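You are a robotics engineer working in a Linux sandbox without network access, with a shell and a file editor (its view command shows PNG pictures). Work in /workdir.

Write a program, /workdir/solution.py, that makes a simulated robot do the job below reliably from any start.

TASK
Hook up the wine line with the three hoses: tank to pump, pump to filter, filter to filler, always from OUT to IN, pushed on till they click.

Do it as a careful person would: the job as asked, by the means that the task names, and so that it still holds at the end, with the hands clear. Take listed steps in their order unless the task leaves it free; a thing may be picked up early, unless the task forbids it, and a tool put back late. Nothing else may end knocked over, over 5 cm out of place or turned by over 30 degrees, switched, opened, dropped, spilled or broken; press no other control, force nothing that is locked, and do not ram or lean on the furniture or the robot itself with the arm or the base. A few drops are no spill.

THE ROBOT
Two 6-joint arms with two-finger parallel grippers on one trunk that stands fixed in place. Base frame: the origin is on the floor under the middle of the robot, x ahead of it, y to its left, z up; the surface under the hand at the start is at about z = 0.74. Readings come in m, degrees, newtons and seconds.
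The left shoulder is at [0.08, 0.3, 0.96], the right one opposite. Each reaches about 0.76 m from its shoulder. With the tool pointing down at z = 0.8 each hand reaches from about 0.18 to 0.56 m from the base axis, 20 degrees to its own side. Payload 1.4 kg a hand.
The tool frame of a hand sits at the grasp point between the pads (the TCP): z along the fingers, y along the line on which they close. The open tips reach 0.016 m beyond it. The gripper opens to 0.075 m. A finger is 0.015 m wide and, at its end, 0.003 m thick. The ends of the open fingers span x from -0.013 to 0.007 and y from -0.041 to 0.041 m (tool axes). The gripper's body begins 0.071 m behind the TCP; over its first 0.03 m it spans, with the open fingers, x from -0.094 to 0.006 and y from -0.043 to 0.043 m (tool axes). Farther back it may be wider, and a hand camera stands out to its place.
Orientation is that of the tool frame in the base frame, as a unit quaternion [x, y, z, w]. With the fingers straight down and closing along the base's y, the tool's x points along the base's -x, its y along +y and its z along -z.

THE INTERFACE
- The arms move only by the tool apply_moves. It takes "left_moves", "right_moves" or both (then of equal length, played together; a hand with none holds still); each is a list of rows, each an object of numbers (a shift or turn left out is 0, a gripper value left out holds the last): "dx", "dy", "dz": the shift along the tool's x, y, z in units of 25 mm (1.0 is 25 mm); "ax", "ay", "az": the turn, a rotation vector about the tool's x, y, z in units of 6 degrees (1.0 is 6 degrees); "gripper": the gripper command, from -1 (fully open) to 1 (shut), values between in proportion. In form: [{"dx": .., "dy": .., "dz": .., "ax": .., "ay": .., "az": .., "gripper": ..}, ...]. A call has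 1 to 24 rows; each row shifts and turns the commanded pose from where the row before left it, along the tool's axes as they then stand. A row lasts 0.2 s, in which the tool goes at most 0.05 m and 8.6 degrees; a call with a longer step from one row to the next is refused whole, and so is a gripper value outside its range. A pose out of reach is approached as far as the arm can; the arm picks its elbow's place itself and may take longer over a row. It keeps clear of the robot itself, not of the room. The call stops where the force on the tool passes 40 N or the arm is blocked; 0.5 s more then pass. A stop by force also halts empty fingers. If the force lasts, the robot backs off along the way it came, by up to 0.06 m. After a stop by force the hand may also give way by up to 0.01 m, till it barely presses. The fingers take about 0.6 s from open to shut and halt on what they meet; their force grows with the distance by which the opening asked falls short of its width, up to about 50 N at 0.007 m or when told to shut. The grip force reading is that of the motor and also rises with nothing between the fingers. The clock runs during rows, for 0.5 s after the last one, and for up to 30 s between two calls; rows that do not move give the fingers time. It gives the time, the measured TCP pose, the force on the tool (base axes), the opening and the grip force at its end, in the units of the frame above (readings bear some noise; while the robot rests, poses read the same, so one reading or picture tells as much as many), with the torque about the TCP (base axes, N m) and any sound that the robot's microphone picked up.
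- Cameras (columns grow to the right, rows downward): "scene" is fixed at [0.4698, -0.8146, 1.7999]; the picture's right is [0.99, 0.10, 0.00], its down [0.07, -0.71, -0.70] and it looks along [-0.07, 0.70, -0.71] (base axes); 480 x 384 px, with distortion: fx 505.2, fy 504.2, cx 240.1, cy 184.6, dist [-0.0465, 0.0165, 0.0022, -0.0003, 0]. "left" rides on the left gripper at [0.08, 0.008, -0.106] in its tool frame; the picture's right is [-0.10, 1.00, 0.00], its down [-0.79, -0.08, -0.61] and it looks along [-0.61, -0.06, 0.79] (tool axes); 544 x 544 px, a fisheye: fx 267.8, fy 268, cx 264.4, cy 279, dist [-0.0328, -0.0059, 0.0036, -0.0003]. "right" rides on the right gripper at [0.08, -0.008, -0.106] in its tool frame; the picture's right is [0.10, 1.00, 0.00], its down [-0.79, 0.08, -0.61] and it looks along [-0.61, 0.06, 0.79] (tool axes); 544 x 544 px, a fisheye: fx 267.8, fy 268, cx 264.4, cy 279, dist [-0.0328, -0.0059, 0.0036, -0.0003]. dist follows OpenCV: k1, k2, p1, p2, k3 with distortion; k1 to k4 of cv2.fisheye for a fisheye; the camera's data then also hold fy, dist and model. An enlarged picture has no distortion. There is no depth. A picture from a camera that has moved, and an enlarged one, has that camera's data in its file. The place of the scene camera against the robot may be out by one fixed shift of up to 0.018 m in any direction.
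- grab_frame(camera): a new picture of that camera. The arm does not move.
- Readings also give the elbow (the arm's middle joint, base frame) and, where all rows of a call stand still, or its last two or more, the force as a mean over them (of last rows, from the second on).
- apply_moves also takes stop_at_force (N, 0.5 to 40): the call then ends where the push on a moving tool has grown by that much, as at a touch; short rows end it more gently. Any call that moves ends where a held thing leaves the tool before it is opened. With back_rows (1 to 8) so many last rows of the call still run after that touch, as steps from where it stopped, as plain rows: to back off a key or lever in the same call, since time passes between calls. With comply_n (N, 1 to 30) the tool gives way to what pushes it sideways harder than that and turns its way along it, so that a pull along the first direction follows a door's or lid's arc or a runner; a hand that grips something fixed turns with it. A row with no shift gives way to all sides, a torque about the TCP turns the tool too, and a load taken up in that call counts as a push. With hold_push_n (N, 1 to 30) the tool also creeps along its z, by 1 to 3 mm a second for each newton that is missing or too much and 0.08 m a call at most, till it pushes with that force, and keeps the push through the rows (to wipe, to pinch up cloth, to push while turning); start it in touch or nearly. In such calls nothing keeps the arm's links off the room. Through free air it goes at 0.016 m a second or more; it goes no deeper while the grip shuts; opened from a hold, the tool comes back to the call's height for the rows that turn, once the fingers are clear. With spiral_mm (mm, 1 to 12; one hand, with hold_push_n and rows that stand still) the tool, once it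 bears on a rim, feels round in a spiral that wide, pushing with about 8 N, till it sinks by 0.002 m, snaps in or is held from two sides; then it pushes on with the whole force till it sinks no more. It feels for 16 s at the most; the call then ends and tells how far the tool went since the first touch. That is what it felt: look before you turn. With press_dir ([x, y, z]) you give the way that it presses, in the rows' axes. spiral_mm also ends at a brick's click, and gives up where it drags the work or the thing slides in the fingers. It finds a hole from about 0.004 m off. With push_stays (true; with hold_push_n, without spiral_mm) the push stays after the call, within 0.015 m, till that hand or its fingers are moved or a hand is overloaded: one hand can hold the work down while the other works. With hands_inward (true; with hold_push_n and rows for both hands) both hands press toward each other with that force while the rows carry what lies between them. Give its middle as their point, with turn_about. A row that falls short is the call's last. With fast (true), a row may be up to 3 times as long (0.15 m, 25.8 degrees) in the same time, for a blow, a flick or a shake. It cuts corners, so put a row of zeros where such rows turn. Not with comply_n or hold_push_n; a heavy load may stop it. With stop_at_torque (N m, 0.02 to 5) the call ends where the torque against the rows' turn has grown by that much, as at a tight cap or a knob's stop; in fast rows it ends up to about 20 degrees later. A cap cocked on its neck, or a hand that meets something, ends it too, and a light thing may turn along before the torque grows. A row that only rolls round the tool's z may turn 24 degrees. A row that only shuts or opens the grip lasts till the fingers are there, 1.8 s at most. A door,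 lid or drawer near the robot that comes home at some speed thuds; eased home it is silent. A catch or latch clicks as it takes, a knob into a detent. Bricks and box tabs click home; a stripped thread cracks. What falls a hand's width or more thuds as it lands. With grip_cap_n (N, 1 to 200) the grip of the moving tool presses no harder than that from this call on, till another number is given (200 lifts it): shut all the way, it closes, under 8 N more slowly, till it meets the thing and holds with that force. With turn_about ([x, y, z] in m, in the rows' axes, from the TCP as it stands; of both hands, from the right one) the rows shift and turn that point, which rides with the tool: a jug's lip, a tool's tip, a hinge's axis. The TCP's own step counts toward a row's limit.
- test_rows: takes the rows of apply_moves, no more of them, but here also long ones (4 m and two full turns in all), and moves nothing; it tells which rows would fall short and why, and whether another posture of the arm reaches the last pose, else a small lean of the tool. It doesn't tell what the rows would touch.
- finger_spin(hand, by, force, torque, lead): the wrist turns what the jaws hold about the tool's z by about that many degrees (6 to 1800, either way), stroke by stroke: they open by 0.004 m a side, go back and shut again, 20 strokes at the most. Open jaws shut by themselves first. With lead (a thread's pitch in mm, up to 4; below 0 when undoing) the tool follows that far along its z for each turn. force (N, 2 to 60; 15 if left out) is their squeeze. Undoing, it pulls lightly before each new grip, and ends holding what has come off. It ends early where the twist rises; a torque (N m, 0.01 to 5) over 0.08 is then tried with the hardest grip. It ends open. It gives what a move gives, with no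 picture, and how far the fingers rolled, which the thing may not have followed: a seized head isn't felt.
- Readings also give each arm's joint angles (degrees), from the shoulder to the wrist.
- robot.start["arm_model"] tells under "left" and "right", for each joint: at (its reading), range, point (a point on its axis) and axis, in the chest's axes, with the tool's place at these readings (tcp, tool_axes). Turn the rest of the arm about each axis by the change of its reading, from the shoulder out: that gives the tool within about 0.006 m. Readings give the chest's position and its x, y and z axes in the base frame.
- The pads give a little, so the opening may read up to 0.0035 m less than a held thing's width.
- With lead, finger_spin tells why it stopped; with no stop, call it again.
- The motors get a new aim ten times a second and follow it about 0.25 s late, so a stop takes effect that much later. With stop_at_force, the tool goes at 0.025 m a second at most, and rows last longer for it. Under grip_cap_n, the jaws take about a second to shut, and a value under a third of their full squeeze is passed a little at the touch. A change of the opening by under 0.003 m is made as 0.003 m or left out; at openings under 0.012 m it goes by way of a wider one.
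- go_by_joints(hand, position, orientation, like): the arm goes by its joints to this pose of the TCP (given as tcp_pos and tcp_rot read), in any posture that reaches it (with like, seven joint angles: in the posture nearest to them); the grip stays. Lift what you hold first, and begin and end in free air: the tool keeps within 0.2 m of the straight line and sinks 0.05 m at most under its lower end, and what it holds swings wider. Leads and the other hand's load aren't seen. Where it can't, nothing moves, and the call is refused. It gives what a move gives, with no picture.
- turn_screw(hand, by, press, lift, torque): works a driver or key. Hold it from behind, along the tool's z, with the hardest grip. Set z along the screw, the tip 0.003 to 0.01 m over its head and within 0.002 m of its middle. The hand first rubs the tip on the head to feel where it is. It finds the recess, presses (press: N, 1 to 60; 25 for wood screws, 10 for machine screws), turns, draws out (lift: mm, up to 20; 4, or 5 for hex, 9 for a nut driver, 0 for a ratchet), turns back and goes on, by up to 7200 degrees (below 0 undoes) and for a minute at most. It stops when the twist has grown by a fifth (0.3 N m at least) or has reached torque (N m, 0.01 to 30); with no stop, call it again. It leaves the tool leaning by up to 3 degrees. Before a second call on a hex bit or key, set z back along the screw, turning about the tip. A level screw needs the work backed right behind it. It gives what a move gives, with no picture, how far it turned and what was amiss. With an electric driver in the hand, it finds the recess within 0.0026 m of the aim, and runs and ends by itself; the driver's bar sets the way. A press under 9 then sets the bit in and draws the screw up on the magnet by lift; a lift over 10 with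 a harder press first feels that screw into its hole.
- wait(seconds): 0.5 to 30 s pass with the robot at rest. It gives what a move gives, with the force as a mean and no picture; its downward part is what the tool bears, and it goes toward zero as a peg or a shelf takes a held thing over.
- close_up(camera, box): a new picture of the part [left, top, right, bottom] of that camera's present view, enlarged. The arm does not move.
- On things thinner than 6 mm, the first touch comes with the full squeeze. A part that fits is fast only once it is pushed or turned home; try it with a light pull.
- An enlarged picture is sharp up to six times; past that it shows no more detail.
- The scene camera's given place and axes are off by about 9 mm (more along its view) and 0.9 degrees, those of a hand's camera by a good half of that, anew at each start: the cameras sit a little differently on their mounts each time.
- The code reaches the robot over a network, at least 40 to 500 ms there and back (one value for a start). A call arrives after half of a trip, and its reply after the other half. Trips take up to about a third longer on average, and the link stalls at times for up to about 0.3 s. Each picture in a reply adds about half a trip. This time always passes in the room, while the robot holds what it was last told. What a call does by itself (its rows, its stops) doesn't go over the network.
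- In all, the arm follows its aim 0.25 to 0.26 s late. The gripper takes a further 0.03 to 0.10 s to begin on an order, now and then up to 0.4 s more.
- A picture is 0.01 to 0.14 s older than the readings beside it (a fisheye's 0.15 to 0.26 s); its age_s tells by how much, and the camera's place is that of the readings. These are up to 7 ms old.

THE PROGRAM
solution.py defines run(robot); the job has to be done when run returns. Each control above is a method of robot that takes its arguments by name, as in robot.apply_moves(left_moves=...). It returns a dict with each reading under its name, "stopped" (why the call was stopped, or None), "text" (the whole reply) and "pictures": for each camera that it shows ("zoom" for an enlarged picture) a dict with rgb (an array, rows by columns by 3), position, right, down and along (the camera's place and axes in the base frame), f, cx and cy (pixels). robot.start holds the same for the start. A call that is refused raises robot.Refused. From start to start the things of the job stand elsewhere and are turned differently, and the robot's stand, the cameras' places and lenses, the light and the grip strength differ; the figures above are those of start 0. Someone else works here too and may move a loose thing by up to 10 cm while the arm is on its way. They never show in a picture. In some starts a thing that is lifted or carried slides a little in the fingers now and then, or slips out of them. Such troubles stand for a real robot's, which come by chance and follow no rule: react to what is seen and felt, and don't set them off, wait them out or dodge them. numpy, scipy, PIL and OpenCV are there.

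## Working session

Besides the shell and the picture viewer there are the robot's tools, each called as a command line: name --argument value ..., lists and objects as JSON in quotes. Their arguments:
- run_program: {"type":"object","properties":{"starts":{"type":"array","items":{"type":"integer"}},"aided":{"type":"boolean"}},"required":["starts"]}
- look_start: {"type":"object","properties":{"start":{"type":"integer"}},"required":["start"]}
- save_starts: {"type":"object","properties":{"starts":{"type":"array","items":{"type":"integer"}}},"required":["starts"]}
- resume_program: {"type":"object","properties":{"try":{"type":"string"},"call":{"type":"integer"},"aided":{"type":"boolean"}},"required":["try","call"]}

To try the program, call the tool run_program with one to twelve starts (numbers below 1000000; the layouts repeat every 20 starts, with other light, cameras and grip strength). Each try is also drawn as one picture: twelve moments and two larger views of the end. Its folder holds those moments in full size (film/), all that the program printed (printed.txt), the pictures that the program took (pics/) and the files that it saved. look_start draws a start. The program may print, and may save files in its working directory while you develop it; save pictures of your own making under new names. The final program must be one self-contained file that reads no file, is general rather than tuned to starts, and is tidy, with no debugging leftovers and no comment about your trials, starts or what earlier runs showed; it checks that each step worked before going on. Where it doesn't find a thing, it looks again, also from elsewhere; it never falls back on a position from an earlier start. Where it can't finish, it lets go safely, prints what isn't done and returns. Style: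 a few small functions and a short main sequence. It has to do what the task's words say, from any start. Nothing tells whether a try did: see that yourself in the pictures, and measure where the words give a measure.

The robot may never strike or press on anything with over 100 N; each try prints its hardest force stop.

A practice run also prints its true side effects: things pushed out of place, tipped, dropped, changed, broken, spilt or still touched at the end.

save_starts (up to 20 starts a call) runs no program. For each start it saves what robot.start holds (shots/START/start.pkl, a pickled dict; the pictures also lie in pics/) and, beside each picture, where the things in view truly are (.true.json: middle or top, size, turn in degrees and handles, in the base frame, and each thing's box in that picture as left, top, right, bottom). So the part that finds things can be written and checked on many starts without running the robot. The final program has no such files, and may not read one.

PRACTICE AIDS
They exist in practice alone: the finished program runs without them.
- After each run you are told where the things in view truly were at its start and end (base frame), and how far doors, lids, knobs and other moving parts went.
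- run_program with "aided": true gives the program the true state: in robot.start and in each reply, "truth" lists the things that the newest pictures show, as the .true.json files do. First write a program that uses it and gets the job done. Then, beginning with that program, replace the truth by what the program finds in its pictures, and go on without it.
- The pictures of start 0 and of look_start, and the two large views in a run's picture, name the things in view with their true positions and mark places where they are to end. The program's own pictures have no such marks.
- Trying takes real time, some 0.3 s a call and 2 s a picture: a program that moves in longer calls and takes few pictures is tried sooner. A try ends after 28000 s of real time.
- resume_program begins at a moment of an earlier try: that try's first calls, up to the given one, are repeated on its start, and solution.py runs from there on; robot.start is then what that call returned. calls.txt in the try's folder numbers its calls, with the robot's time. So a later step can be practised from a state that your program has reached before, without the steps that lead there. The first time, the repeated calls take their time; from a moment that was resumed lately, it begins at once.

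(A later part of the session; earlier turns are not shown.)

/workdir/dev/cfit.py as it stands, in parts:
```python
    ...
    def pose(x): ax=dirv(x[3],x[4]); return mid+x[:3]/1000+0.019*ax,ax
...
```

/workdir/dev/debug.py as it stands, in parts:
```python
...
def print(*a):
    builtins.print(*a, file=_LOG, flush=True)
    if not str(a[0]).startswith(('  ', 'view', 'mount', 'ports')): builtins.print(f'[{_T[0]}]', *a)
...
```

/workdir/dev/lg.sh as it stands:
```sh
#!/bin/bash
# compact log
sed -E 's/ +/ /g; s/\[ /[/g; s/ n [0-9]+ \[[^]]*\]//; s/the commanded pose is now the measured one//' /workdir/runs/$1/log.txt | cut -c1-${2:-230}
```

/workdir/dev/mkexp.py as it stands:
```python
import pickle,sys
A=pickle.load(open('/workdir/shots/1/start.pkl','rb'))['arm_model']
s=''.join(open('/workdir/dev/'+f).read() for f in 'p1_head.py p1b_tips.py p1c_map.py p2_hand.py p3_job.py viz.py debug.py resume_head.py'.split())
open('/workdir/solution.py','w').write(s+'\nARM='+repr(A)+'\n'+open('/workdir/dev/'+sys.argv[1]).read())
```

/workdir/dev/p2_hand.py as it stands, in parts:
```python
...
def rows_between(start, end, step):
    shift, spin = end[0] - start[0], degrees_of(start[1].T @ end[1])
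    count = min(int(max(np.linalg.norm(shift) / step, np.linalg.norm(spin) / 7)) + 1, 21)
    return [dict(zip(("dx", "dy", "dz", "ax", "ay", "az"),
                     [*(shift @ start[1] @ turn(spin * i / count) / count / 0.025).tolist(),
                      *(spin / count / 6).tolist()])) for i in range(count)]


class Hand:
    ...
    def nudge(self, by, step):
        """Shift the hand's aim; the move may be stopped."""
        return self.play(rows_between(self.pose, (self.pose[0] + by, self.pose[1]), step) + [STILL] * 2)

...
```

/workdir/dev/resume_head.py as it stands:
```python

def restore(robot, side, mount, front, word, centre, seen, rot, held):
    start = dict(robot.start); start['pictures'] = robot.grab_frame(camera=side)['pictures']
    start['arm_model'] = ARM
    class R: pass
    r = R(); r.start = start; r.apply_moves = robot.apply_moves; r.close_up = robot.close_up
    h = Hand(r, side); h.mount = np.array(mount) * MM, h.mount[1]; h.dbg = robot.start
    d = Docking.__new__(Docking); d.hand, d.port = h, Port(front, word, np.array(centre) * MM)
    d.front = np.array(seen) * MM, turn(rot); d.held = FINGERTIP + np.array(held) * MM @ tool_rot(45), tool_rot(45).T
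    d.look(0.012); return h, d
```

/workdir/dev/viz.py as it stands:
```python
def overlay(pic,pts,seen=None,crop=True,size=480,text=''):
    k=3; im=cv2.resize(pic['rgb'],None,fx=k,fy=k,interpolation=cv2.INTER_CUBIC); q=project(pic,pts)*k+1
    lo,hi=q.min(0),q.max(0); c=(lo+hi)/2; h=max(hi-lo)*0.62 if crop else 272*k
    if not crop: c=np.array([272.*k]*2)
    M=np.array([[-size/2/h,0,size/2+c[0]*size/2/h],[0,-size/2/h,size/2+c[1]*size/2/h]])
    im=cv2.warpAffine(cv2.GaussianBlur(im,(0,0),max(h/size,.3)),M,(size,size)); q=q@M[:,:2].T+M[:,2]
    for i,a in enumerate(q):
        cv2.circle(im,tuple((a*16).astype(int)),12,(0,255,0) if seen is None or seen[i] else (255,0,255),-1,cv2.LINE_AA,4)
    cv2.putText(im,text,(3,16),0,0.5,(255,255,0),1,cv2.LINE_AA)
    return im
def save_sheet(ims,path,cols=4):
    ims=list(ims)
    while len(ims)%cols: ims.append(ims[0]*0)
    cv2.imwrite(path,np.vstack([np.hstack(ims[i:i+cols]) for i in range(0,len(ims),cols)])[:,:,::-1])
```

```bash
cd /workdir; dev/lg.sh 018_start1 200 | grep -v "^ fronts\|^ coupling\|^view" | head -90
```

```text
mount left [83.9 7. -111. ]
mount right [82.1 -4.5 -106.7]
ports {'TANK OUT': [512, 263], 'PUMP OUT': [512, 103], 'PUMP IN': [512, 37], 'FILTER IN': [509, -117], 'FILTER OUT': [509, -183], 'FILLER IN': [511, -354]}
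 occupant t=50.8 TANK OUT depth -inf share 0.00
 end 4 for TANK OUT hindrance [0.1] room 61
 closed in, off by [0.2 -1. 0.4] F [-1.5 1. 2.9]
 dock t=87.0 mouth [-56.4 -0.9 -3.2] rot [-0. 0.4 0.3] held [21.8 0.1 7. ] [-0.1 -0.2 -0.2] 0.83 F [-2.8 -0.2 2.4]
 dock t=89.2 mouth [-31.7 0.6 3.2] rot [-0.5 -0.9 0.5] held [21.9 0.1 7.1] [-0.1 -0.2 -0.2] 0.76 F [-3.6 -0.3 2.2]
 dock t=91.1 mouth [-24.9 0.3 0.1] rot [0.3 -0. -0.1] held [21.9 0. 7. ] [-0.1 -0.3 -0.2] 0.81 F [-4. -0.5 1.6]
 ! t=101.2 left stopped=stopped in row 4 (left hand): the force on the tool passed its limit at 40 N (the readings are from after the stop);  heard=None F=[-3.9, -0.7, -4.2]
 dock t=101.2 mouth [-10.9 0. -0.3] rot [1.3 6.4 0.5] held [21.6 -0.5 7.8] [-0.1 -0.4 -0.5] 0.83 F [-11.4 0. 3.1]
 ! t=121.0 left stopped=None heard=snap F=[-19.6, 1.0, -4.0]
 dock t=127.5 mouth [-7.6 0.1 0.1] rot [-1.1 0.4 -0. ] held [21.6 0.3 7.1] [-0.1 -0.1 -0.2] 0.88 F [9.1 -1. -8.2]
 push TANK OUT True clicked=True [[2,-1,-4],[-3,-1,1],[-8,0,-1],[-8,-1,1],[-13,0,2],[-16,0,-1],[-19,-1,-1],[-22,0,0],[-23,0,-6],[-21,-1,-4],[-20,0,-4],[7,-1,-9],[9,-1,-8]]
 occupant t=134.6 TANK OUT depth -6.6 share 0.94
 occupant t=139.3 PUMP IN depth -inf share 0.00
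 end 1 for PUMP IN hindrance [0.5] room 72
 closed in, off by [0.4 0.9 1. ] F [-6.9 0.8 10.3]
 dock t=174.8 mouth [-54. -2.9 -0.3] rot [0.1 -0.3 -0.2] held [21.5 -0.1 6.3] [-0. 0.3 -0.2] 0.78 F [-2.3 2.1 2.3]
 dock t=177.2 mouth [-34.3 -1.7 1.7] rot [-0.2 -0.6 0. ] held [21.4 -0.1 6.5] [-0. 0.3 -0.3] 0.86 F [-3.8 3.1 1.5]
 dock t=179.1 mouth [-24.9 -0.8 -0.6] rot [-0.2 0.2 -0.1] held [21.6 -0.1 6.6] [-0. 0.2 -0.3] 0.84 F [-3.2 2.8 1.2]
 dock t=187.4 mouth [-12.1 -0.1 -0.1] rot [1.3 5.3 -2.1] held [21.6 -0.2 6.5] [-0. 0.1 -0.3] 0.86 F [-10.7 2.8 6.2]
 ! t=200.9 left stopped=None heard=snap F=[-17.3, -4.4, -0.7]
 dock t=206.5 mouth [-7.4 0. 0. ] rot [-1.9 0.5 -0. ] held [21.2 0.4 6.4] [-0. 0.3 -0.1] 0.86 F [-3. 0.8 -0.5]
 push PUMP IN True clicked=True [[-5,-2,1],[-7,-3,2],[-12,2,-1],[-14,-2,1],[-19,1,1],[-21,-2,0],[-18,-3,-2],[-1,-3,-1],[-3,1,0]]
 occupant t=213.7 PUMP IN depth -7.1 share 0.92
 occupant t=217.4 PUMP OUT depth -inf share 0.00
 end 3 for PUMP OUT hindrance [0.8] room 169
 closed in, off by [0.1 -0.1 -0.1] F [-0.4 3.8 2.4]
 dock t=264.9 mouth [-54.5 1.3 -0.2] rot [0.3 -2.9 -0.9] held [20.8 -0. 6.4] [-0.1 -2.1 -0.8] 0.78 F [-3.7 2.6 2.2]
 dock t=267.2 mouth [-33.8 -1.8 2.7] rot [-0.3 -0.1 -0.3] held [20.3 -0.3 6.5] [-0.1 -2. -0.9] 0.87 F [-3.7 2.5 1.7]
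 dock t=269.2 mouth [-25. -1.5 -0.2] rot [-0.5 0.3 0.2] held [19.9 -0.2 6.3] [-0.1 -1.6 -0.8] 0.8 F [-2.9 1.8 2.2]
 dock t=271.2 mouth [-24.9 -0.2 -1. ] rot [0.2 0.3 0.1] held [20. 0. 6.3] [-0.1 -1.6 -0.7] 0.81 F [-3.4 1.9 2. ]
 dock t=277.2 mouth [-12. 0. -0.3] rot [1.5 3.2 -0.6] held [20.8 0.2 6.5] [-0.1 -2.6 -0.4] 0.78 F [-10.2 2.1 5.7]
 ! t=294.1 left stopped=None heard=snap F=[-22.9, -1.3, -5.5]
 dock t=300.1 mouth [-6.6 0.1 -0.1] rot [-1.9 1.1 -0. ] held [20.1 0.2 6.5] [-0.1 -2.1 -0.2] 0.85 F [-3.7 0.5 3.8]
 push PUMP OUT True clicked=True [[-3,-4,2],[-9,-1,1],[-11,0,-1],[-10,-3,1],[-13,-2,-1],[-18,1,0],[-25,3,-3],[-22,-1,-3],[-24,-1,-5],[-2,-2,2],[-4,0,4]]
PUMP OUT: PUMP OUT does not show
PUMP OUT: PUMP OUT does not show
PUMP OUT: PUMP OUT does not show
PUMP OUT: PUMP OUT does not show
PUMP OUT: PUMP OUT does not show
 occupant t=321.6 PUMP OUT depth -6.5 share 0.91
 occupant t=330.8 FILTER IN depth -inf share 0.00
 end 2 for FILTER IN hindrance [0.4] room 95
 closed in, off by [-0.5 -0.3 1.1] F [-3.9 -2.6 4.5]
 dock t=366.2 mouth [-53.9 1.3 0.9] rot [0.3 -0.4 -0.1] held [23.9 0.4 6.1] [0.1 -0.1 -0. ] 0.76 F [-3.5 -1.4 2. ]
 dock t=368.5 mouth [-33.5 2.3 1.4] rot [0.5 -0.1 0.1] held [23.9 0.5 6.4] [0.1 -0.1 -0. ] 0.71 F [-3.7 -2.1 1.6]
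 dock t=370.6 mouth [-25.4 -0. 0.3] rot [0.2 -0.2 -0. ] held [23.4 0.1 6.4] [0.1 -0.2 -0.1] 0.77 F [-3.8 -1.8 1.4]
 dock t=388.2 mouth [-10.1 0.2 -0.9] rot [-1.5 8.5 2.1] held [23.3 -0.1 7.4] [0.1 -2.5 -0.2] 0.84 F [-12.4 -0.7 3.2]
 ! t=402.5 right stopped=None heard=snap F=[-17.3, 4.4, -4.1]
 dock t=408.6 mouth [-5.8 0. -0.2] rot [1.2 0.7 0.4] held [23.1 0.3 7.4] [0.1 -2.4 0. ] 0.86 F [-3.8 0.3 1.8]
 push FILTER IN True clicked=True [[-3,3,3],[-7,0,3],[-14,-1,3],[-14,1,1],[-14,5,0],[-24,-5,0],[-17,4,-3],[-4,0,0],[-4,0,2]]
 occupant t=415.7 FILTER IN depth -6.8 share 0.93
 occupant t=420.1 FILTER OUT depth -inf share 0.00
 end 1 for FILTER OUT hindrance [0.6] room 141
 closed in, off by [0.2 -1.9 0.8] F [-8.5 -3.4 15.3]
 ! t=455.4 right stopped=stopped in row 5 (right hand): the held thing left the tool;  heard=None F=[0.5, 0.5, -1.1]
FILTER OUT: the right hand was stopped: stopped in row 5 (right hand): the held thing left the tool; 
 occupant t=461.9 FILTER OUT depth -inf share 0.00
 end 1 for FILTER OUT hindrance [1.2] room 129
way_out 1 grip [-38.5 0. 0. ] [0. 0. 0.] shift [20. 20. 0.]
FILTER OUT: the fingers do not get round the coupling
 occupant t=496.1 FILTER OUT depth -inf share 0.00
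 end 1 for FILTER OUT hindrance [0.9] room 129
 closed in, off by [0.9 -1.1 0.8] F [-11.8 -2.1 13.3]
 dock t=532.9 mouth [-54.2 2.9 0.1] rot [0. -0.1 0. ] held [20.3 0.1 6.6] [0.1 0.8 -0.1] 0.81 F [-1.2 0.2 2.3]
 dock t=535.1 mouth [-33.2 0.9 2. ] rot [0.2 -1.1 -0.2] held [20.5 0.1 6.6] [0.1 0.4 -0.1] 0.76 F [-4. -1. 1.8]
 dock t=537.1 mouth [-25.4 0.3 0.4] rot [-0.1 0.3 -0. ] held [20.4 0.2 6.7] [0.1 0.7 -0.1] 0.81 F [-3.5 -0.3 1.4]
 ! t=551.0 right stopped=stopped in row 4 (right hand): the force on the tool passed its limit at 40 N (the readings are from after the stop);  heard=None F=[-4.6, 3.2, -2.8]
 dock t=551.0 mouth [-11.6 0.1 -0.5] rot [-1. 7.7 0. ] held [19.8 0.1 6.8] [0.1 0.6 -0. ] 0.83 F [-11.7 0.2 3.2]
 ! t=570.7 right stopped=None heard=snap F=[-22.5, -0.6, -5.0]
 dock t=577.1 mouth [-7.2 0.1 -0. ] rot [1.1 0.1 0.5] held [20.1 0.3 6.5] [0.1 0.6 -0.1] 0.86 F [6. 2. -5.]
 push FILTER OUT True clicked=True [[3,2,-5],[-1,0,0],[-5,-1,0],[-8,-1,1],[-13,1,1],[-17,-1,-1],[-19,1,-1],[-22,-1,0],[-22,1,-2],[-21,0,-3],[-23,0,-5],[5,1,-6],[6,2,-5]]
 occupant t=584.2 FILTER OUT depth -7.2 share 0.92
 occupant t=589.0 FILLER IN depth -inf share 0.00
 end 0 for FILLER IN hindrance [0.5] room 145
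 closed in, off by [-0.7 -1.1 -0.1] F [-6.4 2.2 9.5]
 dock t=624.6 mouth [-55.8 1.5 -2.2] rot [0.1 0.5 0. ] held [22.1 0.1 6.6] [-0.1 0.2 -0.2] 0.81 F [-2.8 -0.1 1.1]
 dock t=626.7 mouth [-33.5 -0.8 1.7] rot [-0.3 -0.4 0.2] held [22. 0.1 6.8] [-0.1 0.2 -0.1] 0.83 F [-2.7 -0.1 2.4]
 dock t=628.5 mouth [-24.9 -0.1 -0. ] rot [0. -0.5 0.1] held [21.9 0.5 6.8] [-0.1 0.2 0. ] 0.8 F [-3.2 0.1 1.6]
 dock t=646.8 mouth [-9.7 -0.1 -0.9] rot [2.4 8. -0.3] held [21.5 0.2 8.5] [-0.1 -4.6 -0. ] 0.88 F [-12.5 1.1 2.3]
 ! t=651.3 right stopped=None heard=snap F=[-16.4, -0.1, 2.5]
 dock t=655.4 mouth [-6.1 -0. -0.5] rot [2.4 3. -0.1] held [21.6 0.1 8.3] [-0.1 -5.1 -0.1] 0.83 F [-27.8 3.9 12.1]
 push FILLER IN True clicked=True [[-13,0,5],[-17,0,3],[-27,3,10],[-28,4,12]]
 occupant t=662.7 FILLER IN depth -7.2 share 0.89
 occupant t=669.3 TANK OUT depth -6.7 share 0.93
 occupant t=674.1 PUMP IN depth -7.0 share 0.89
 occupant t=678.1 PUMP OUT depth -6.0 share 0.90
 occupant t=686.8 FILTER IN depth -6.6 share 0.90
```

View /workdir/runs/018_start1/maps.png

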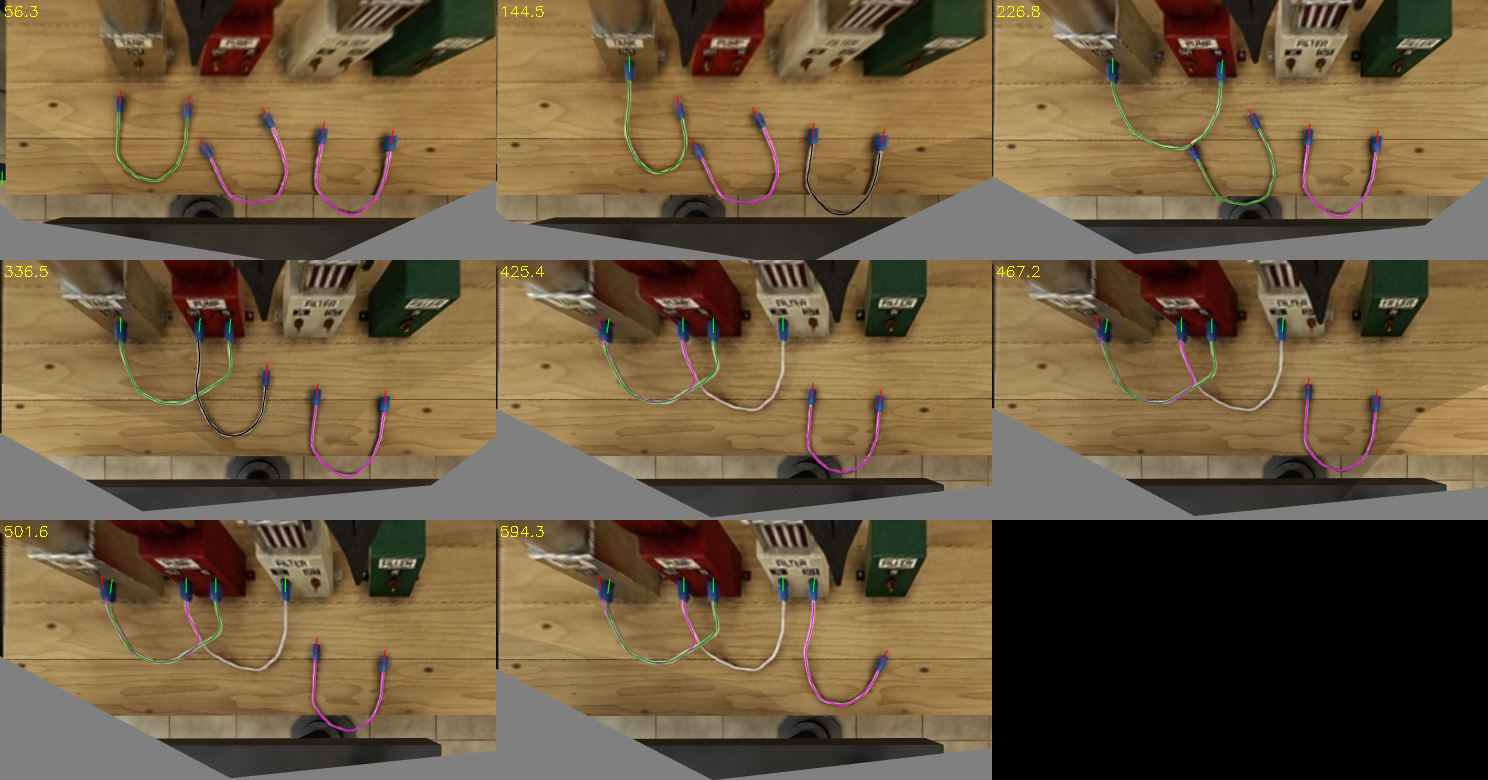

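```bash
cd /workdir; dev/lg.sh 018_start5 200 | grep -v "^ fronts\|^view\|^ dock\|-inf" | sed -n 3,42p; echo; dev/lg.sh 018_start13 330 | grep "^view\|^ end\|^[A-Z]\|push\|closed" | sed -n 6,24p
```

```text
ports {'TANK OUT': [509, 263], 'FILTER IN': [513, -125], 'FILTER OUT': [513, -191], 'PUMP OUT': [515, 96], 'PUMP IN': [515, 30], 'FILLER IN': [513, -361]}
 coupling t=49.9 [515.8 267.5 804.4] [-1.8 -0.5 -0.5] moved [11.6 -0.3 3.8] 0.0
 end 2 for TANK OUT hindrance [0.] room 59
 coupling t=72.2 [445.1 302.7 757.6] [0.3 -1.5 27.6] moved [-0.2 0.9 8.7] 0.92
 coupling t=74.5 [444.9 303.7 756. ] [0.5 -2. 27.4] moved [-0.3 1. -1.6] 0.91
 coupling t=76.4 [444. 305.6 755.5] [0.5 -2. 27.5] moved [-0.9 2. -0.5] 0.87
 closed in, off by [-1. 0.3 0.5] F [-6.3 -2.4 9.3]
 ! t=104.2 left stopped=stopped in row 4 (left hand): the force on the tool passed its limit at 40 N (the readings are from after the stop);  heard=None F=[-4.7, -2.8, -1.4]
 ! t=123.5 left stopped=None heard=snap F=[-17.7, 0.3, -6.9]
 push TANK OUT True clicked=True [[1,0,-5],[-3,0,3],[-4,0,0],[-9,1,-1],[-11,1,-2],[-12,0,-3],[-18,0,-2],[-15,-2,2],[-15,0,-1],[-20,0,-9],[-18,1,-6],[4,-1,-9],[6,0,-5]]
 coupling t=136.1 [506.2 268.2 802.3] [-1.7 -4.3 -0.1] moved [2.5 0. 1.1] 0.89
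 occupant t=136.1 TANK OUT depth -5.5 share 0.89
 coupling t=140.7 [514.9 22. 800.4] [-3.5 4.5 0.4] moved [14.5 1.1 -0.4] 0.0
 end 1 for PUMP IN hindrance [12.] room -17
way_out 1 grip [-54.7 -2.9 0. ] [0. 0. -8.7] shift [-60. 30. 0.]
 coupling t=161.5 [519. 143.4 757.2] [0.1 -0.5 26.7] moved [-2.3 -4.4 8.3] 0.93
 coupling t=163.7 [518. 143.5 756.5] [0.1 -0.5 26.6] moved [-1. 0.2 -0.8] 0.94
 coupling t=165.6 [518.3 146.8 756.1] [0.2 -0.7 26.8] moved [0.3 3.2 -0.4] 0.92
 closed in, off by [-0.7 1.5 1. ] F [-12. 3.1 17.9]
 coupling t=182.0 [513.7 20.7 801.9] [-3.4 2.1 0.3] moved [14.3 1.1 1.5] 0.0
 end 1 for PUMP IN hindrance [0.2] room 43
 coupling t=203.7 [467.9 163.3 757.2] [0.2 -1.2 20.8] moved [-0.3 -2. 8.3] 0.92
 coupling t=205.9 [466.1 163.1 755.7] [0.2 -1.3 20.6] moved [-1.9 -0.2 -1.5] 0.91
 coupling t=207.7 [466.1 166.1 755.6] [0.2 -1.6 20.8] moved [0.1 3. -0.1] 0.89
 closed in, off by [-1.2 0.7 0.6] F [-4.9 1.2 8. ]
 ! t=248.7 left stopped=None heard=snap F=[-19.8, 2.9, 1.6]
 push PUMP IN True clicked=True [[-13,-5,5],[-19,3,2],[-23,7,8],[-21,6,11]]
 coupling t=259.7 [501.6 20.4 802.2] [-3.2 -0.1 -0.3] moved [0.4 0.2 1.2] 0.93
 occupant t=259.7 PUMP IN depth -6.9 share 0.93
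 coupling t=263.6 [515.3 88.5 802.8] [-3.3 2.1 -0.9] moved [13.6 0.2 1.4] 0.0
 end 3 for PUMP OUT hindrance [3.1] room 89
way_out 3 grip [-70.6 -0.8 0. ] [0. 0. -8.8] shift [30. 10. 0.]
 coupling t=294.4 [403.6 88.1 754.7] [0. -0. 30.9] moved [-9.2 -14.9 5.8] 0.0
 coupling t=294.4 [403.6 88.1 754.7] [0. -0. 30.9] moved [-9.2 -14.9 5.8] 0.0
PUMP OUT: the coupling is not where it was
 coupling t=301.6 [515.3 88.4 804. ] [-3.3 -0.3 -0.6] moved [13.8 0.7 3.1] 0.0
 end 3 for PUMP OUT hindrance [3.1] room 86
way_out 3 grip [-70.2 3.6 0. ] [0. 0. -10.] shift [0. 30. 0.]
 coupling t=329.1 [404.1 88. 754.2] [0. -0.1 30.9] moved [-8. -16. 5.3] 0.0
 coupling t=329.1 [402.9 87.6 754.7] [-0.2 0.7 30.6] moved [-9.3 -16.5 5.8] 0.0

 end 0 for PUMP IN hindrance [0.2] room 74
 closed in, off by [-0.8 0.2 -0.2] F [-6.1 3.2 9.7]
 push PUMP IN True clicked=True [[0,-6,-2],[-3,-2,0],[-4,-1,-1],[-13,6,0],[-14,0,-1],[-17,-1,-2],[-21,-1,-1],[-24,1,1],[-18,-7,-3],[-7,3,3],[-5,3,2]]
view t=239.1 [(0, [334, -204], 20, 2, 26, 388), (1, [378, 22], 16, 3, 8, 46), (2, [388, -366], 20, 0, 26, 119), (3, [432, -140], 20, 1, 9, 237), (4, [524, 42], -4, 5, 31, 349), (5, [522, 312], 0, 4, 32, 50)] {'TANK OUT': 5, 'PUMP IN': 4}
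 end 1 for PUMP OUT hindrance [0.4] room 70
 closed in, off by [-0.1 0.4 -0.3] F [-2.9 2.6 3.4]
PUMP OUT: the coupling has slid too far in the fingers
view t=297.4 [(0, [334, -204], 20, 1, 26, 388), (1, [390, -366], 20, 0, 26, 245), (2, [398, 110], 16, 3, 6, 36), (3, [432, -142], -20, 2, 7, 163), (4, [524, 38], -4, 5, 31, 163), (5, [522, 308], 0, 4, 32, 38)] {'TANK OUT': 5, 'PUMP IN': 4}
 end 2 for PUMP OUT hindrance [0.] room 98
 closed in, off by [0.8 -0.8 -0.1] F [0. -0.5 2.1]
 push PUMP OUT True clicked=True [[-5,-6,-13],[-9,-2,0],[-12,-1,-2],[-19,5,-2],[-12,-2,-5],[-11,-2,-9]]
view t=398.0 [(0, [334, -204], 20, 2, 26, 389), (1, [432, -142], -28, 3, 16, 16), (2, [390, -366], 20, 0, 26, 286), (3, [522, 42], -4, 1, 17, 29), (4, [524, 118], -4, 5, 16, 27), (5, [522, 312], 0, 4, 27, 29)] {'TANK OUT': 5, 'PUMP OUT': 4, 'PUMP IN': 3}
FILTER IN: no coupling for it in sight
view t=416.2 [(0, [334, -204], 20, 2, 25, 388), (1, [432, -142], -28, 4, 14, 16), (2, [388, -366], 20, 0, 25, 272), (3, [524, 112], -4, 5, 14, 25), (4, [522, 38], 0, 1, 16, 29), (5, [522, 308], 0, 3, 24, 28), (6, [552, 40], -172, None, 420, 477)] {'TANK OUT': 5, 'PUMP OUT': 3, 'PUMP IN': 4}
FILTER IN: no coupling for it in sight
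view t=436.1 [(0, [334, -204], 20, 2, 27, 388), (1, [432, -142], -28, 3, 17, 18), (2, [390, -366], 20, 0, 26, 297), (3, [524, 46], 0, 1, 18, 33), (4, [524, 122], -4, 5, 18, 30), (5, [520, 312], -8, 4, 31, 32)] {'TANK OUT': 5, 'PUMP OUT': 4, 'PUMP IN': 3}
FILTER IN: no coupling for it in sight
view t=456.7 [(0, [334, -204], 20, 2, 27, 389), (1, [430, -142], -28, 3, 14, 16), (2, [388, -366], 20, 0, 26, 276), (3, [524, 42], -4, 1, 17, 30), (4, [524, 118], -4, 5, 15, 27), (5, [522, 312], 0, 4, 26, 30)] {'TANK OUT': 5, 'PUMP OUT': 4, 'PUMP IN': 3}
FILTER IN: no coupling for it in sight
```

```bash
cd /workdir; python3 - <<'E'
import cv2,numpy as np
a=cv2.imread('runs/018_start5/maps.png')[:520]; b=cv2.imread('runs/018_start13/maps.png')[260:780]
cv2.imwrite('view/t.png',np.vstack([a,b]))
E
```

```text
(no output)
```

View /workdir/view/t.png

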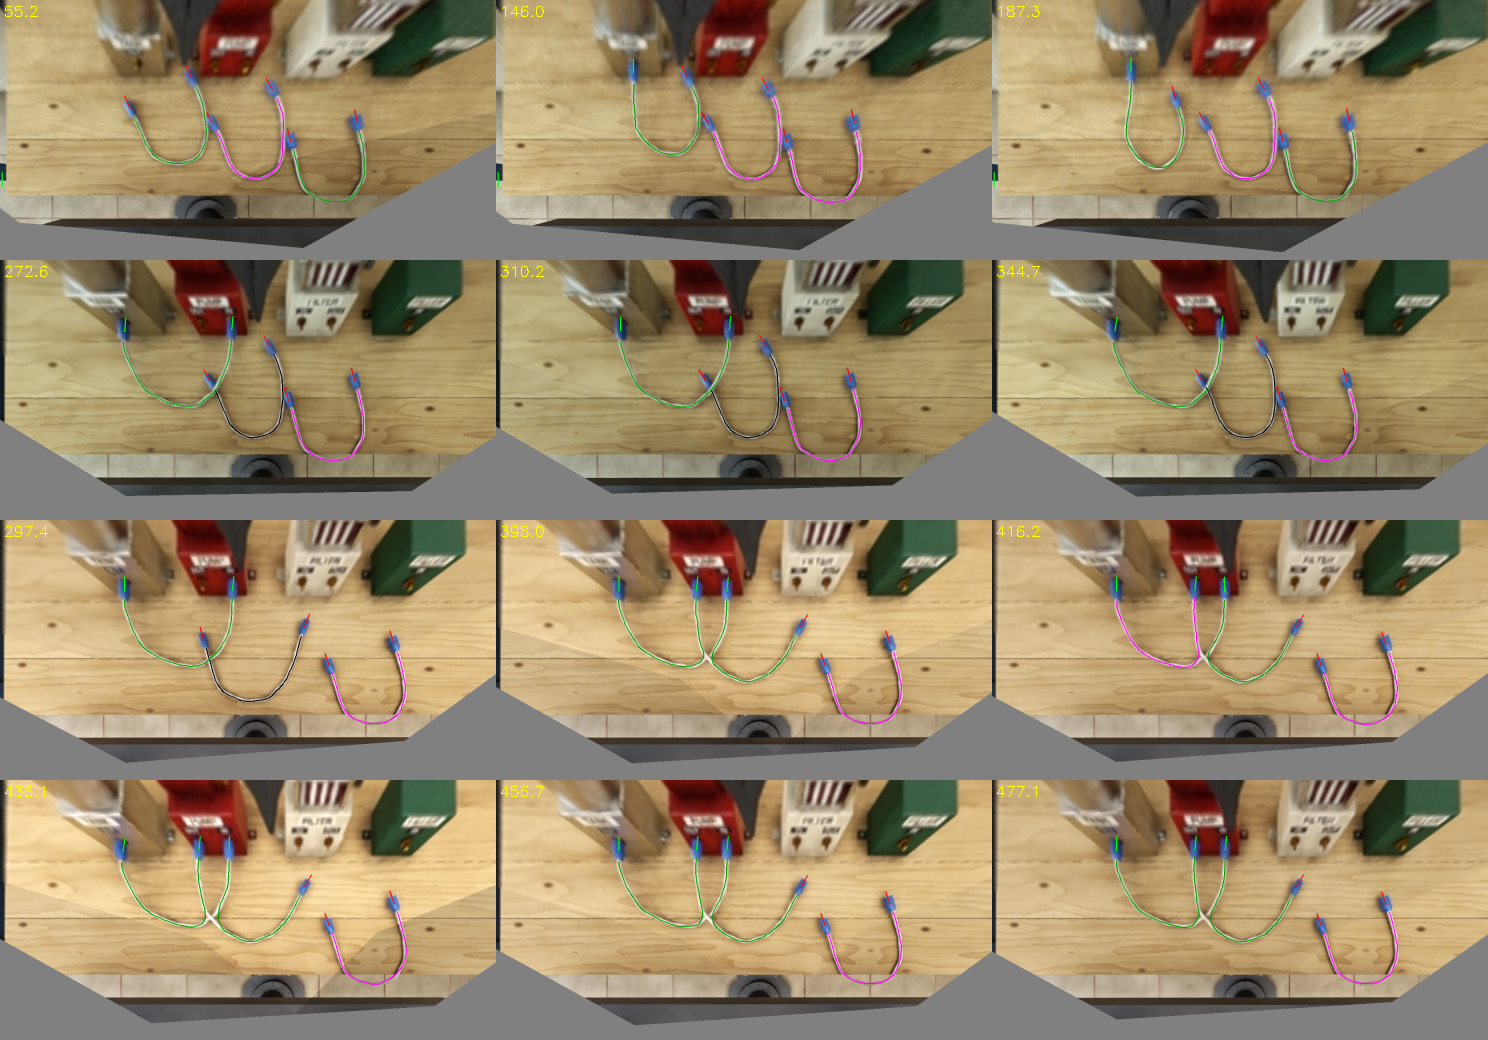

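```bash
cd /workdir; dev/lg.sh 018_start0 180 | grep -v "^ fronts\|^view\|-inf\| 0.0$" | awk '/t=19[0-9]|t=2[01][0-9]/ || /t=4[7-9][0-9]|t=[56][0-9][0-9]/ || /closed|way_out|^[A-Z]|push/' | head -70; grep -n " 49[0-9]\.[0-9] s\| 65[0-9]\.[0-9] s" runs/018_start0/calls.txt; ls runs/018_start0 runs/018_start0/film
```

```text
way_out 2 grip [-30.5 -0.5 0. ] [0. 0. -1.2] shift [-30. -10. 0.]
 closed in, off by [-0.6 -0.3 1.6] F [-20.7 -4.1 28.2]
 closed in, off by [-0.4 0.8 0.5] F [-7.6 -0.6 9.7]
 dock t=206.4 mouth [-8.7 -0.4 -6.2] rot [-3.1 -0.6 0.8] held [28.8 -0.7 6.7] [-0. -8.2 -0.2] 0.52 F [-12.7 -0.9 3.3]
 dock t=210.1 mouth [-26.8 0.6 0.5] rot [-2.6 -7.6 1.5] held [24.2 -0.3 12.2] [-0.1 -14.3 0.1] 0.73 F [4. 1.1 -2.5]
TANK OUT: the coupling has slid too far in the fingers
 closed in, off by [-1.5 0.6 0.7] F [-15.1 -5.5 19.3]
 push TANK OUT True clicked=False [[-10,2,-4],[-9,2,-3],[-11,-1,-3],[-17,-2,-2],[-22,-1,-1],[-20,1,1],[-25,-1,-4],[-1,2,1],[-8,-2,4],[-13,-1,2],[-11,3,1],[-13,0,2],[-21,-1,-3],[-31
 closed in, off by [0.6 0.4 1.3] F [-6.1 -0.1 11.3]
 push PUMP IN True clicked=True [[-1,-1,-4],[-2,-1,2],[-5,0,1],[-18,3,1],[-20,-1,0],[-14,-4,0],[-18,1,-3],[-6,1,-1],[-6,2,2]]
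way_out 1 grip [-54.5 0. 0. ] [0. 0. -0.] shift [10. -30. 0.]
 coupling t=483.8 [389.8 253.1 742.1] [-0.1 0.8 23.6] moved [-11.5 7.4 -6.8] 0.94
 coupling t=486.5 [390.5 253.2 741.9] [-0.1 0.7 23.6] moved [0.6 0.1 -0.3] 0.89
 coupling t=488.9 [389.5 252.9 742.4] [-0.2 1.1 23.6] moved [-0.9 -0.3 0.6] 0.89
PUMP OUT: the fingers do not get round the coupling
way_out 3 grip [-46.5 0. 0. ] [0. 0. -0.] shift [10. -30. 0.]
 coupling t=524.7 [390.7 253. 742.5] [-0.1 0.6 23.5] moved [-10.7 7.3 -6.4] 0.9
 coupling t=527.0 [390.2 252.9 742.8] [-0.1 0.7 23.5] moved [-0.4 -0.1 0.2] 0.93
 coupling t=529.2 [390.4 253. 742.7] [-0.1 0.6 23.5] moved [0.2 0.1 -0. ] 0.9
PUMP OUT: the fingers do not get round the coupling
 coupling t=566.2 [389.9 253.1 742.1] [-0.1 0.9 23.8] moved [-9.5 15.3 -6.8] 0.89
 coupling t=569.5 [390. 248.1 739.7] [-0.1 1.4 23.6] moved [0.1 -5. -2.4] 0.89
 coupling t=572.0 [390.8 246.8 739.8] [-0.2 1.9 23.7] moved [0.8 -1.3 0.1] 0.85
 closed in, off by [1.8 -0.6 1.1] F [-7.1 -0.3 9.1]
 dock t=585.9 mouth [-52.7 2. -1.4] rot [0.6 0.2 0.3] held [25.8 -0. 6.2] [-0.2 0.5 0.5] 0.66 F [-4. 0.3 1.9]
 dock t=588.7 mouth [-33.6 0.8 2. ] rot [0.1 -0.5 -0. ] held [25.5 -0.1 5.7] [-0.2 0.7 0.5] 0.72 F [-4.3 0.4 1.4]
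 dock t=591.5 mouth [-24.7 -0.7 -0.4] rot [-0.2 0. -0.3] held [25.8 -0. 6.1] [-0.2 0.6 0.5] 0.7 F [-4.6 0.9 1.4]
PUMP OUT: the coupling is not where it was
way_out 3 grip [-30.5 0. 0. ] [0. 0. -0.] shift [-30. -20. 0.]
 coupling t=640.3 [441.9 262.1 725.2] [-0.2 6.2 4. ] moved [-1. 2.8 -23.7] 0.3
 coupling t=640.3 [425.5 260.8 732.2] [-0.1 4.1 4.5] moved [-17.4 1.5 -16.7] 0.93
 coupling t=644.9 [428.1 258.8 731.7] [-0.1 4.4 4.3] moved [2.6 -2. -0.5] 0.85
 coupling t=647.3 [429.4 257.3 732. ] [-0.1 4.3 4.3] moved [1.3 -1.5 0.3] 0.84
 ! t=651.5 left stopped=stopped in row 2 (left hand): the force on the tool passed its limit at 53 N (the readings are from after the stop);  heard=None F=[-7.8, -1.4, 10.8]
PUMP OUT: the left hand was stopped: stopped in row 2 (left hand): the force on the tool passed its limit at 53 N (the readings are from after the stop); 
way_out 2 grip [-30.5 0. 0. ] [0. 0. -0.] shift [-30. -20. 0.]
 coupling t=683.6 [443.4 262.4 724.4] [-0.1 3.3 4. ] moved [0.4 3.1 -24.5] 0.29
 coupling t=683.6 [426.1 261. 731.7] [-0.1 3.8 4.5] moved [-16.9 1.6 -17.2] 0.87
 coupling t=687.4 [428. 258.7 731.7] [-0.1 4.4 4.3] moved [1.9 -2.3 0.1] 0.85
 coupling t=689.7 [429.1 256.1 732.6] [-0.1 4.2 4.1] moved [1.1 -2.5 0.8] 0.84
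 closed in, off by [-0.1 0.5 1.5] F [-25.3 1.3 28.9]
 ! t=695.5 left stopped=stopped in row 1 (left hand): the force on the tool passed its limit at 47 N (the readings are from after the stop);  heard=None F=[-4.4, -0.1, 7.9]
 closed in, off by [-0.7 0.6 1. ] F [-13.3 -0.5 21.7]
 push PUMP OUT True clicked=True [[-9,1,2],[-9,-2,-4],[-13,0,-1],[-17,0,2],[-20,2,3],[-22,0,1],[-21,-1,-2],[-18,-1,-3],[1,0,0],[-2,1,2]]
 closed in, off by [-0.5 0.9 1. ] F [-10.2 1.9 16.2]
 push FILTER IN True clicked=True [[-11,-1,0],[-12,-3,1],[-19,8,10],[-16,8,9]]
way_out 1 grip [-38.5 -0. 0. ] [0. 0. -0.] shift [0. -30. 0.]
FILTER OUT: the fingers do not get round the coupling
 closed in, off by [0.4 -0.7 1. ] F [-10.7 -4.2 17.5]
 push FILTER OUT True clicked=True [[-7,6,-1],[-9,1,-1],[-13,-1,-1],[-12,1,1],[-16,-1,1]]
 closed in, off by [-1.1 -0.4 0.8] F [-11.5 2. 21.7]
 push FILLER IN True clicked=True [[-3,1,0],[-6,1,0],[-8,0,2],[-8,1,-3],[-11,-1,0],[-16,-1,-2],[-16,2,-1],[-22,0,1],[-23,0,-4],[-21,0,-2],[-19,2,-5],[0,0,-2],[3,0,0]]
The line is hooked up.
234:234 490.8 s apply_moves
235:235 492.0 s apply_moves
236:236 493.4 s apply_moves
237:237 494.7 s apply_moves
238:238 496.7 s apply_moves
239:239 498.2 s apply_moves
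240:240 498.6 s close_up
241:241 499.7 s close_up
323:323 650.3 s apply_moves
324:324 651.5 s apply_moves
325:325 652.8 s apply_moves
326:326 655.2 s apply_moves
327:327 657.1 s apply_moves
328:328 658.8 s apply_moves
329:329 659.2 s close_up
runs/018_start0:
calls.txt
film
film.png
fits0.png
fits1.png
fits2.png
fits3.png
log.txt
maps.png
pics
printed.txt
solution.py
view0.pkl
view1.pkl
view10.pkl
view11.pkl
view12.pkl
view13.pkl
view2.pkl
view3.pkl
view4.pkl
view5.pkl
view6.pkl
view7.pkl
view8.pkl
view9.pkl

runs/018_start0/film:
00_0s.png
01_45s.png
02_88s.png
03_137s.png
04_206s.png
05_294s.png
06_365s.png
07_518s.png
08_714s.png
09_881s.png
10_1030s.png
11_1166s.png
```

View /workdir/runs/018_start0/maps.png

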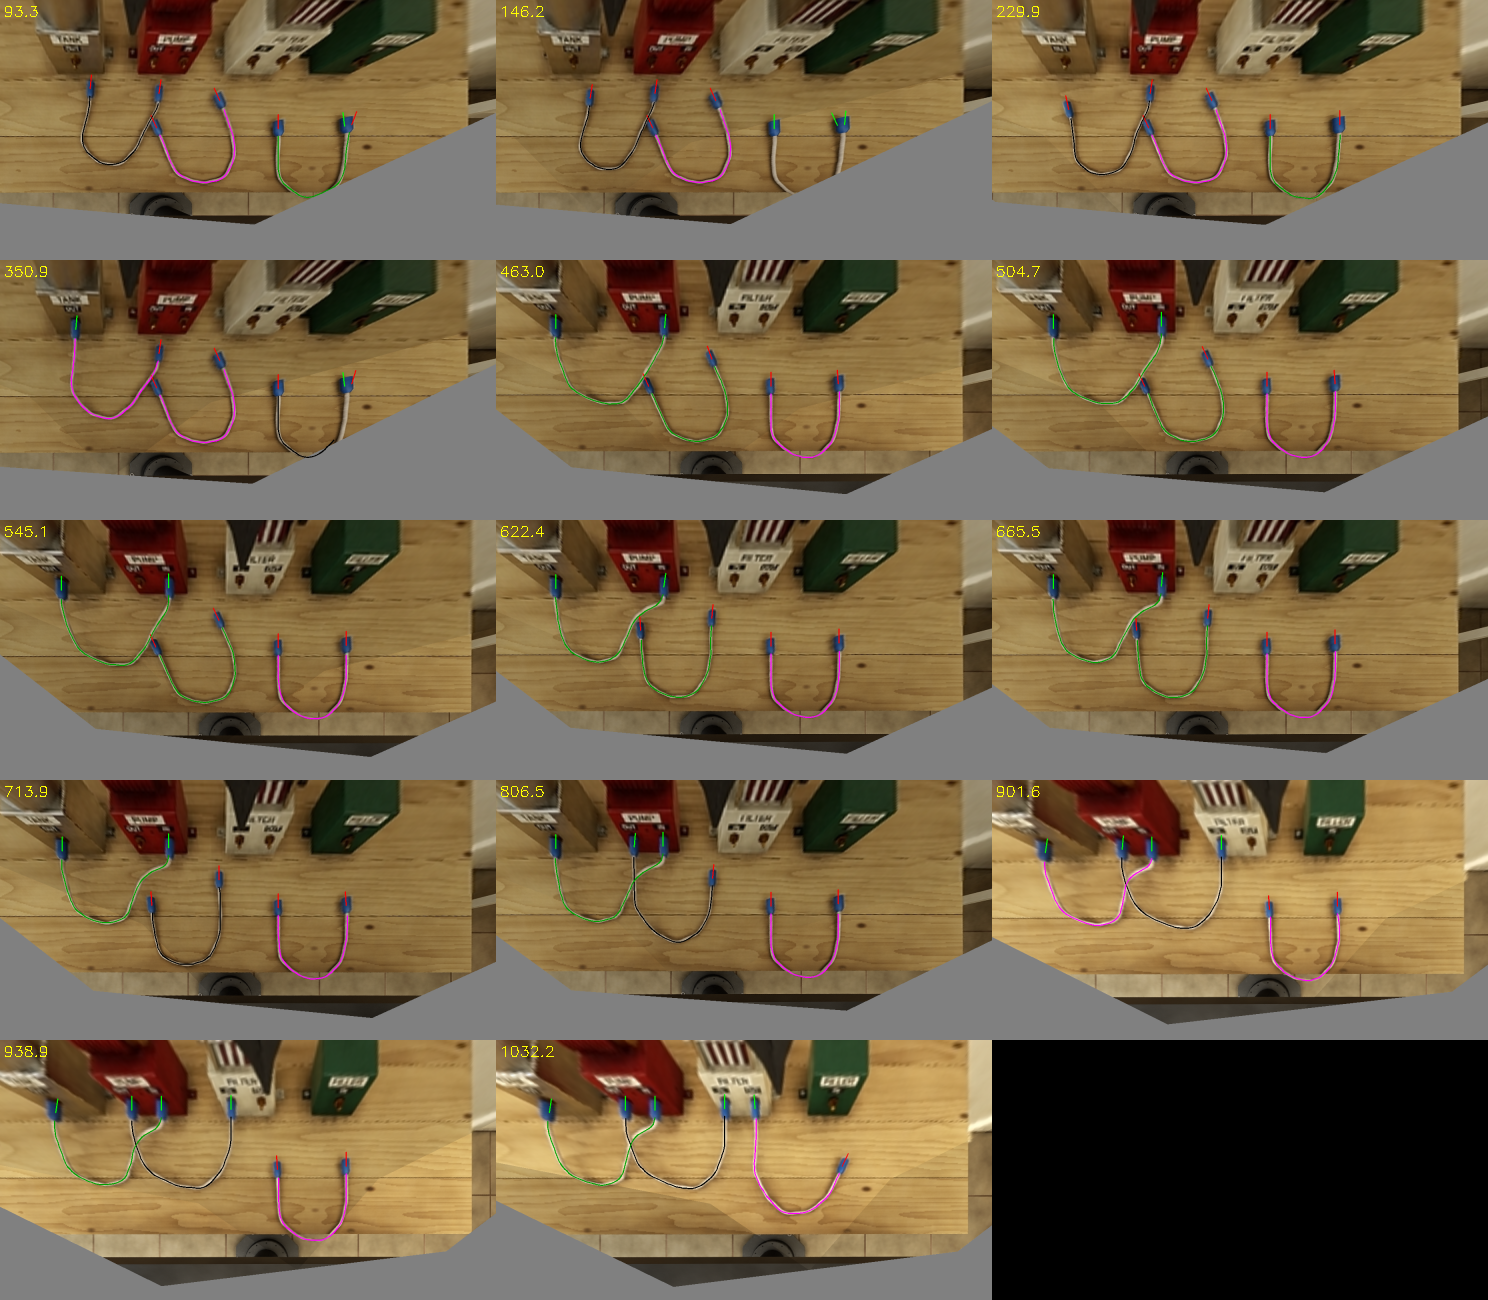

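```bash
cd /workdir; dev/lg.sh 018_start0 330 | grep -v "^ fronts\|^view\|-inf\| 0.0$\|^ coupling" | sed -n '9,32p'; cat > dev/exp7.py <<'E'
def _run(robot):
    start = dict(robot.start); start['pictures'] = robot.grab_frame(camera='left')['pictures']; start['arm_model'] = ARM
    class R: pass
    r = R(); r.start = start; r.apply_moves = robot.apply_moves; r.Refused = robot.Refused
    h = Hand(r, 'left')
    print(robot.start['text'])
    print(robot.test_rows(left_moves=rows_between(h.pose, (h.pose[0] + [0.008, 0, -0.024], h.pose[1]), 0.008)))
    for k in range(4):
        r = h.nudge(np.array([0.002, 0, -0.006]), 0.01); print(h.pose[0] * 1000, h.angles, h.force, [l for l in r['text'].split('\n') if not l.startswith(('left_', 'right', 'chest', 'clock'))])
E
python3 dev/mkexp.py exp7.py
```

```text
 closed in, off by [-0.4 0.8 0.5] F [-7.6 -0.6 9.7]
 dock t=182.7 mouth [-55. 1.9 -2.5] rot [-0.1 0.1 0.5] held [25. -0.2 7.3] [-0.1 0.4 0.1] 0.71 F [-1.1 0.2 1.3]
 dock t=185.7 mouth [-32.5 1.3 2.9] rot [0. -1.2 0.2] held [26. -0.1 7.3] [-0.1 -0. 0.2] 0.69 F [-3.6 -0.7 1.5]
 dock t=188.3 mouth [-25.3 0.5 -0.4] rot [-0.2 0.4 -0.1] held [25. -0. 7.2] [-0.1 0.5 0.2] 0.71 F [-4. -0.4 1.6]
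 dock t=206.4 mouth [-8.7 -0.4 -6.2] rot [-3.1 -0.6 0.8] held [28.8 -0.7 6.7] [-0. -8.2 -0.2] 0.52 F [-12.7 -0.9 3.3]
 dock t=210.1 mouth [-26.8 0.6 0.5] rot [-2.6 -7.6 1.5] held [24.2 -0.3 12.2] [-0.1 -14.3 0.1] 0.73 F [4. 1.1 -2.5]
TANK OUT: the coupling has slid too far in the fingers
 end 3 for TANK OUT hindrance [0.2] room 74
 closed in, off by [-1.5 0.6 0.7] F [-15.1 -5.5 19.3]
 dock t=269.0 mouth [-55.4 3. -4. ] rot [-0.1 0.4 0.6] held [25.8 0. 7.2] [-0.8 0.5 0.4] 0.65 F [-2.4 -0.6 1.7]
 dock t=271.9 mouth [-32.3 1.2 3.5] rot [0.1 -0.8 -0. ] held [26.1 -0. 7.4] [-0.8 0.2 0.4] 0.76 F [-3.3 -0.3 1.6]
 dock t=274.7 mouth [-24.8 -0.8 0.3] rot [-0. -0.3 0.2] held [26.6 -0.2 7.4] [-0.8 -0. 0.4] 0.67 F [-3.4 -0.7 1.3]
 dock t=294.2 mouth [-12.9 0.2 -0. ] rot [-0.7 1.8 1.2] held [26.1 -0.2 9.6] [-0.7 -7.5 -0. ] 0.71 F [-12.7 0.3 2. ]
 ! t=310.9 left stopped=stopped in row 2 (left hand): the force on the tool passed its limit at 40 N (the readings are from after the stop);  heard=None F=[-1.4, 2.0, 0.9]
 ! t=325.6 left stopped=stopped in row 5 (left hand): the force on the tool passed its limit at 40 N (the readings are from after the stop);  heard=None F=[-4.1, 1.4, 1.2]
 dock t=329.2 mouth [-8.7 -0. -0.1] rot [-0.1 0.7 -1.3] held [26.3 -0.2 9.7] [-0.7 -7.5 -0.2] 0.71 F [-4.7 1.6 2. ]
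 push TANK OUT True clicked=False [[-10,2,-4],[-9,2,-3],[-11,-1,-3],[-17,-2,-2],[-22,-1,-1],[-20,1,1],[-25,-1,-4],[-1,2,1],[-8,-2,4],[-13,-1,2],[-11,3,1],[-13,0,2],[-21,-1,-3],[-31,-3,1],[-41,1,-4],[-4,2,2],[-5,2,2]]
 occupant t=338.0 TANK OUT depth -9.1 share 0.89
 end 3 for PUMP IN hindrance [0.3] room 35
 closed in, off by [0.6 0.4 1.3] F [-6.1 -0.1 11.3]
 dock t=393.2 mouth [-55.2 6.8 -3. ] rot [0.4 0.3 1.2] held [24.3 -0.3 7. ] [0.1 -0. -0. ] 0.72 F [-3.4 0.8 1.6]
 dock t=396.3 mouth [-33.3 -0.6 2.9] rot [-0.4 -0.4 0. ] held [24. -0.1 7.2] [0.1 0.2 0. ] 0.67 F [-1.9 0.5 1.4]
 dock t=399.0 mouth [-25. -0.1 -0. ] rot [0.1 -0.1 -0.1] held [23.7 -0.4 7.1] [0.1 0.3 -0.1] 0.67 F [-3.5 0.6 1.6]
 dock t=420.1 mouth [-7.6 -0.1 -0.6] rot [-0.9 5. -2.6] held [24.6 -0.2 8.5] [0.1 -5.9 0. ] 0.69 F [-12.8 0.4 3.2]
```

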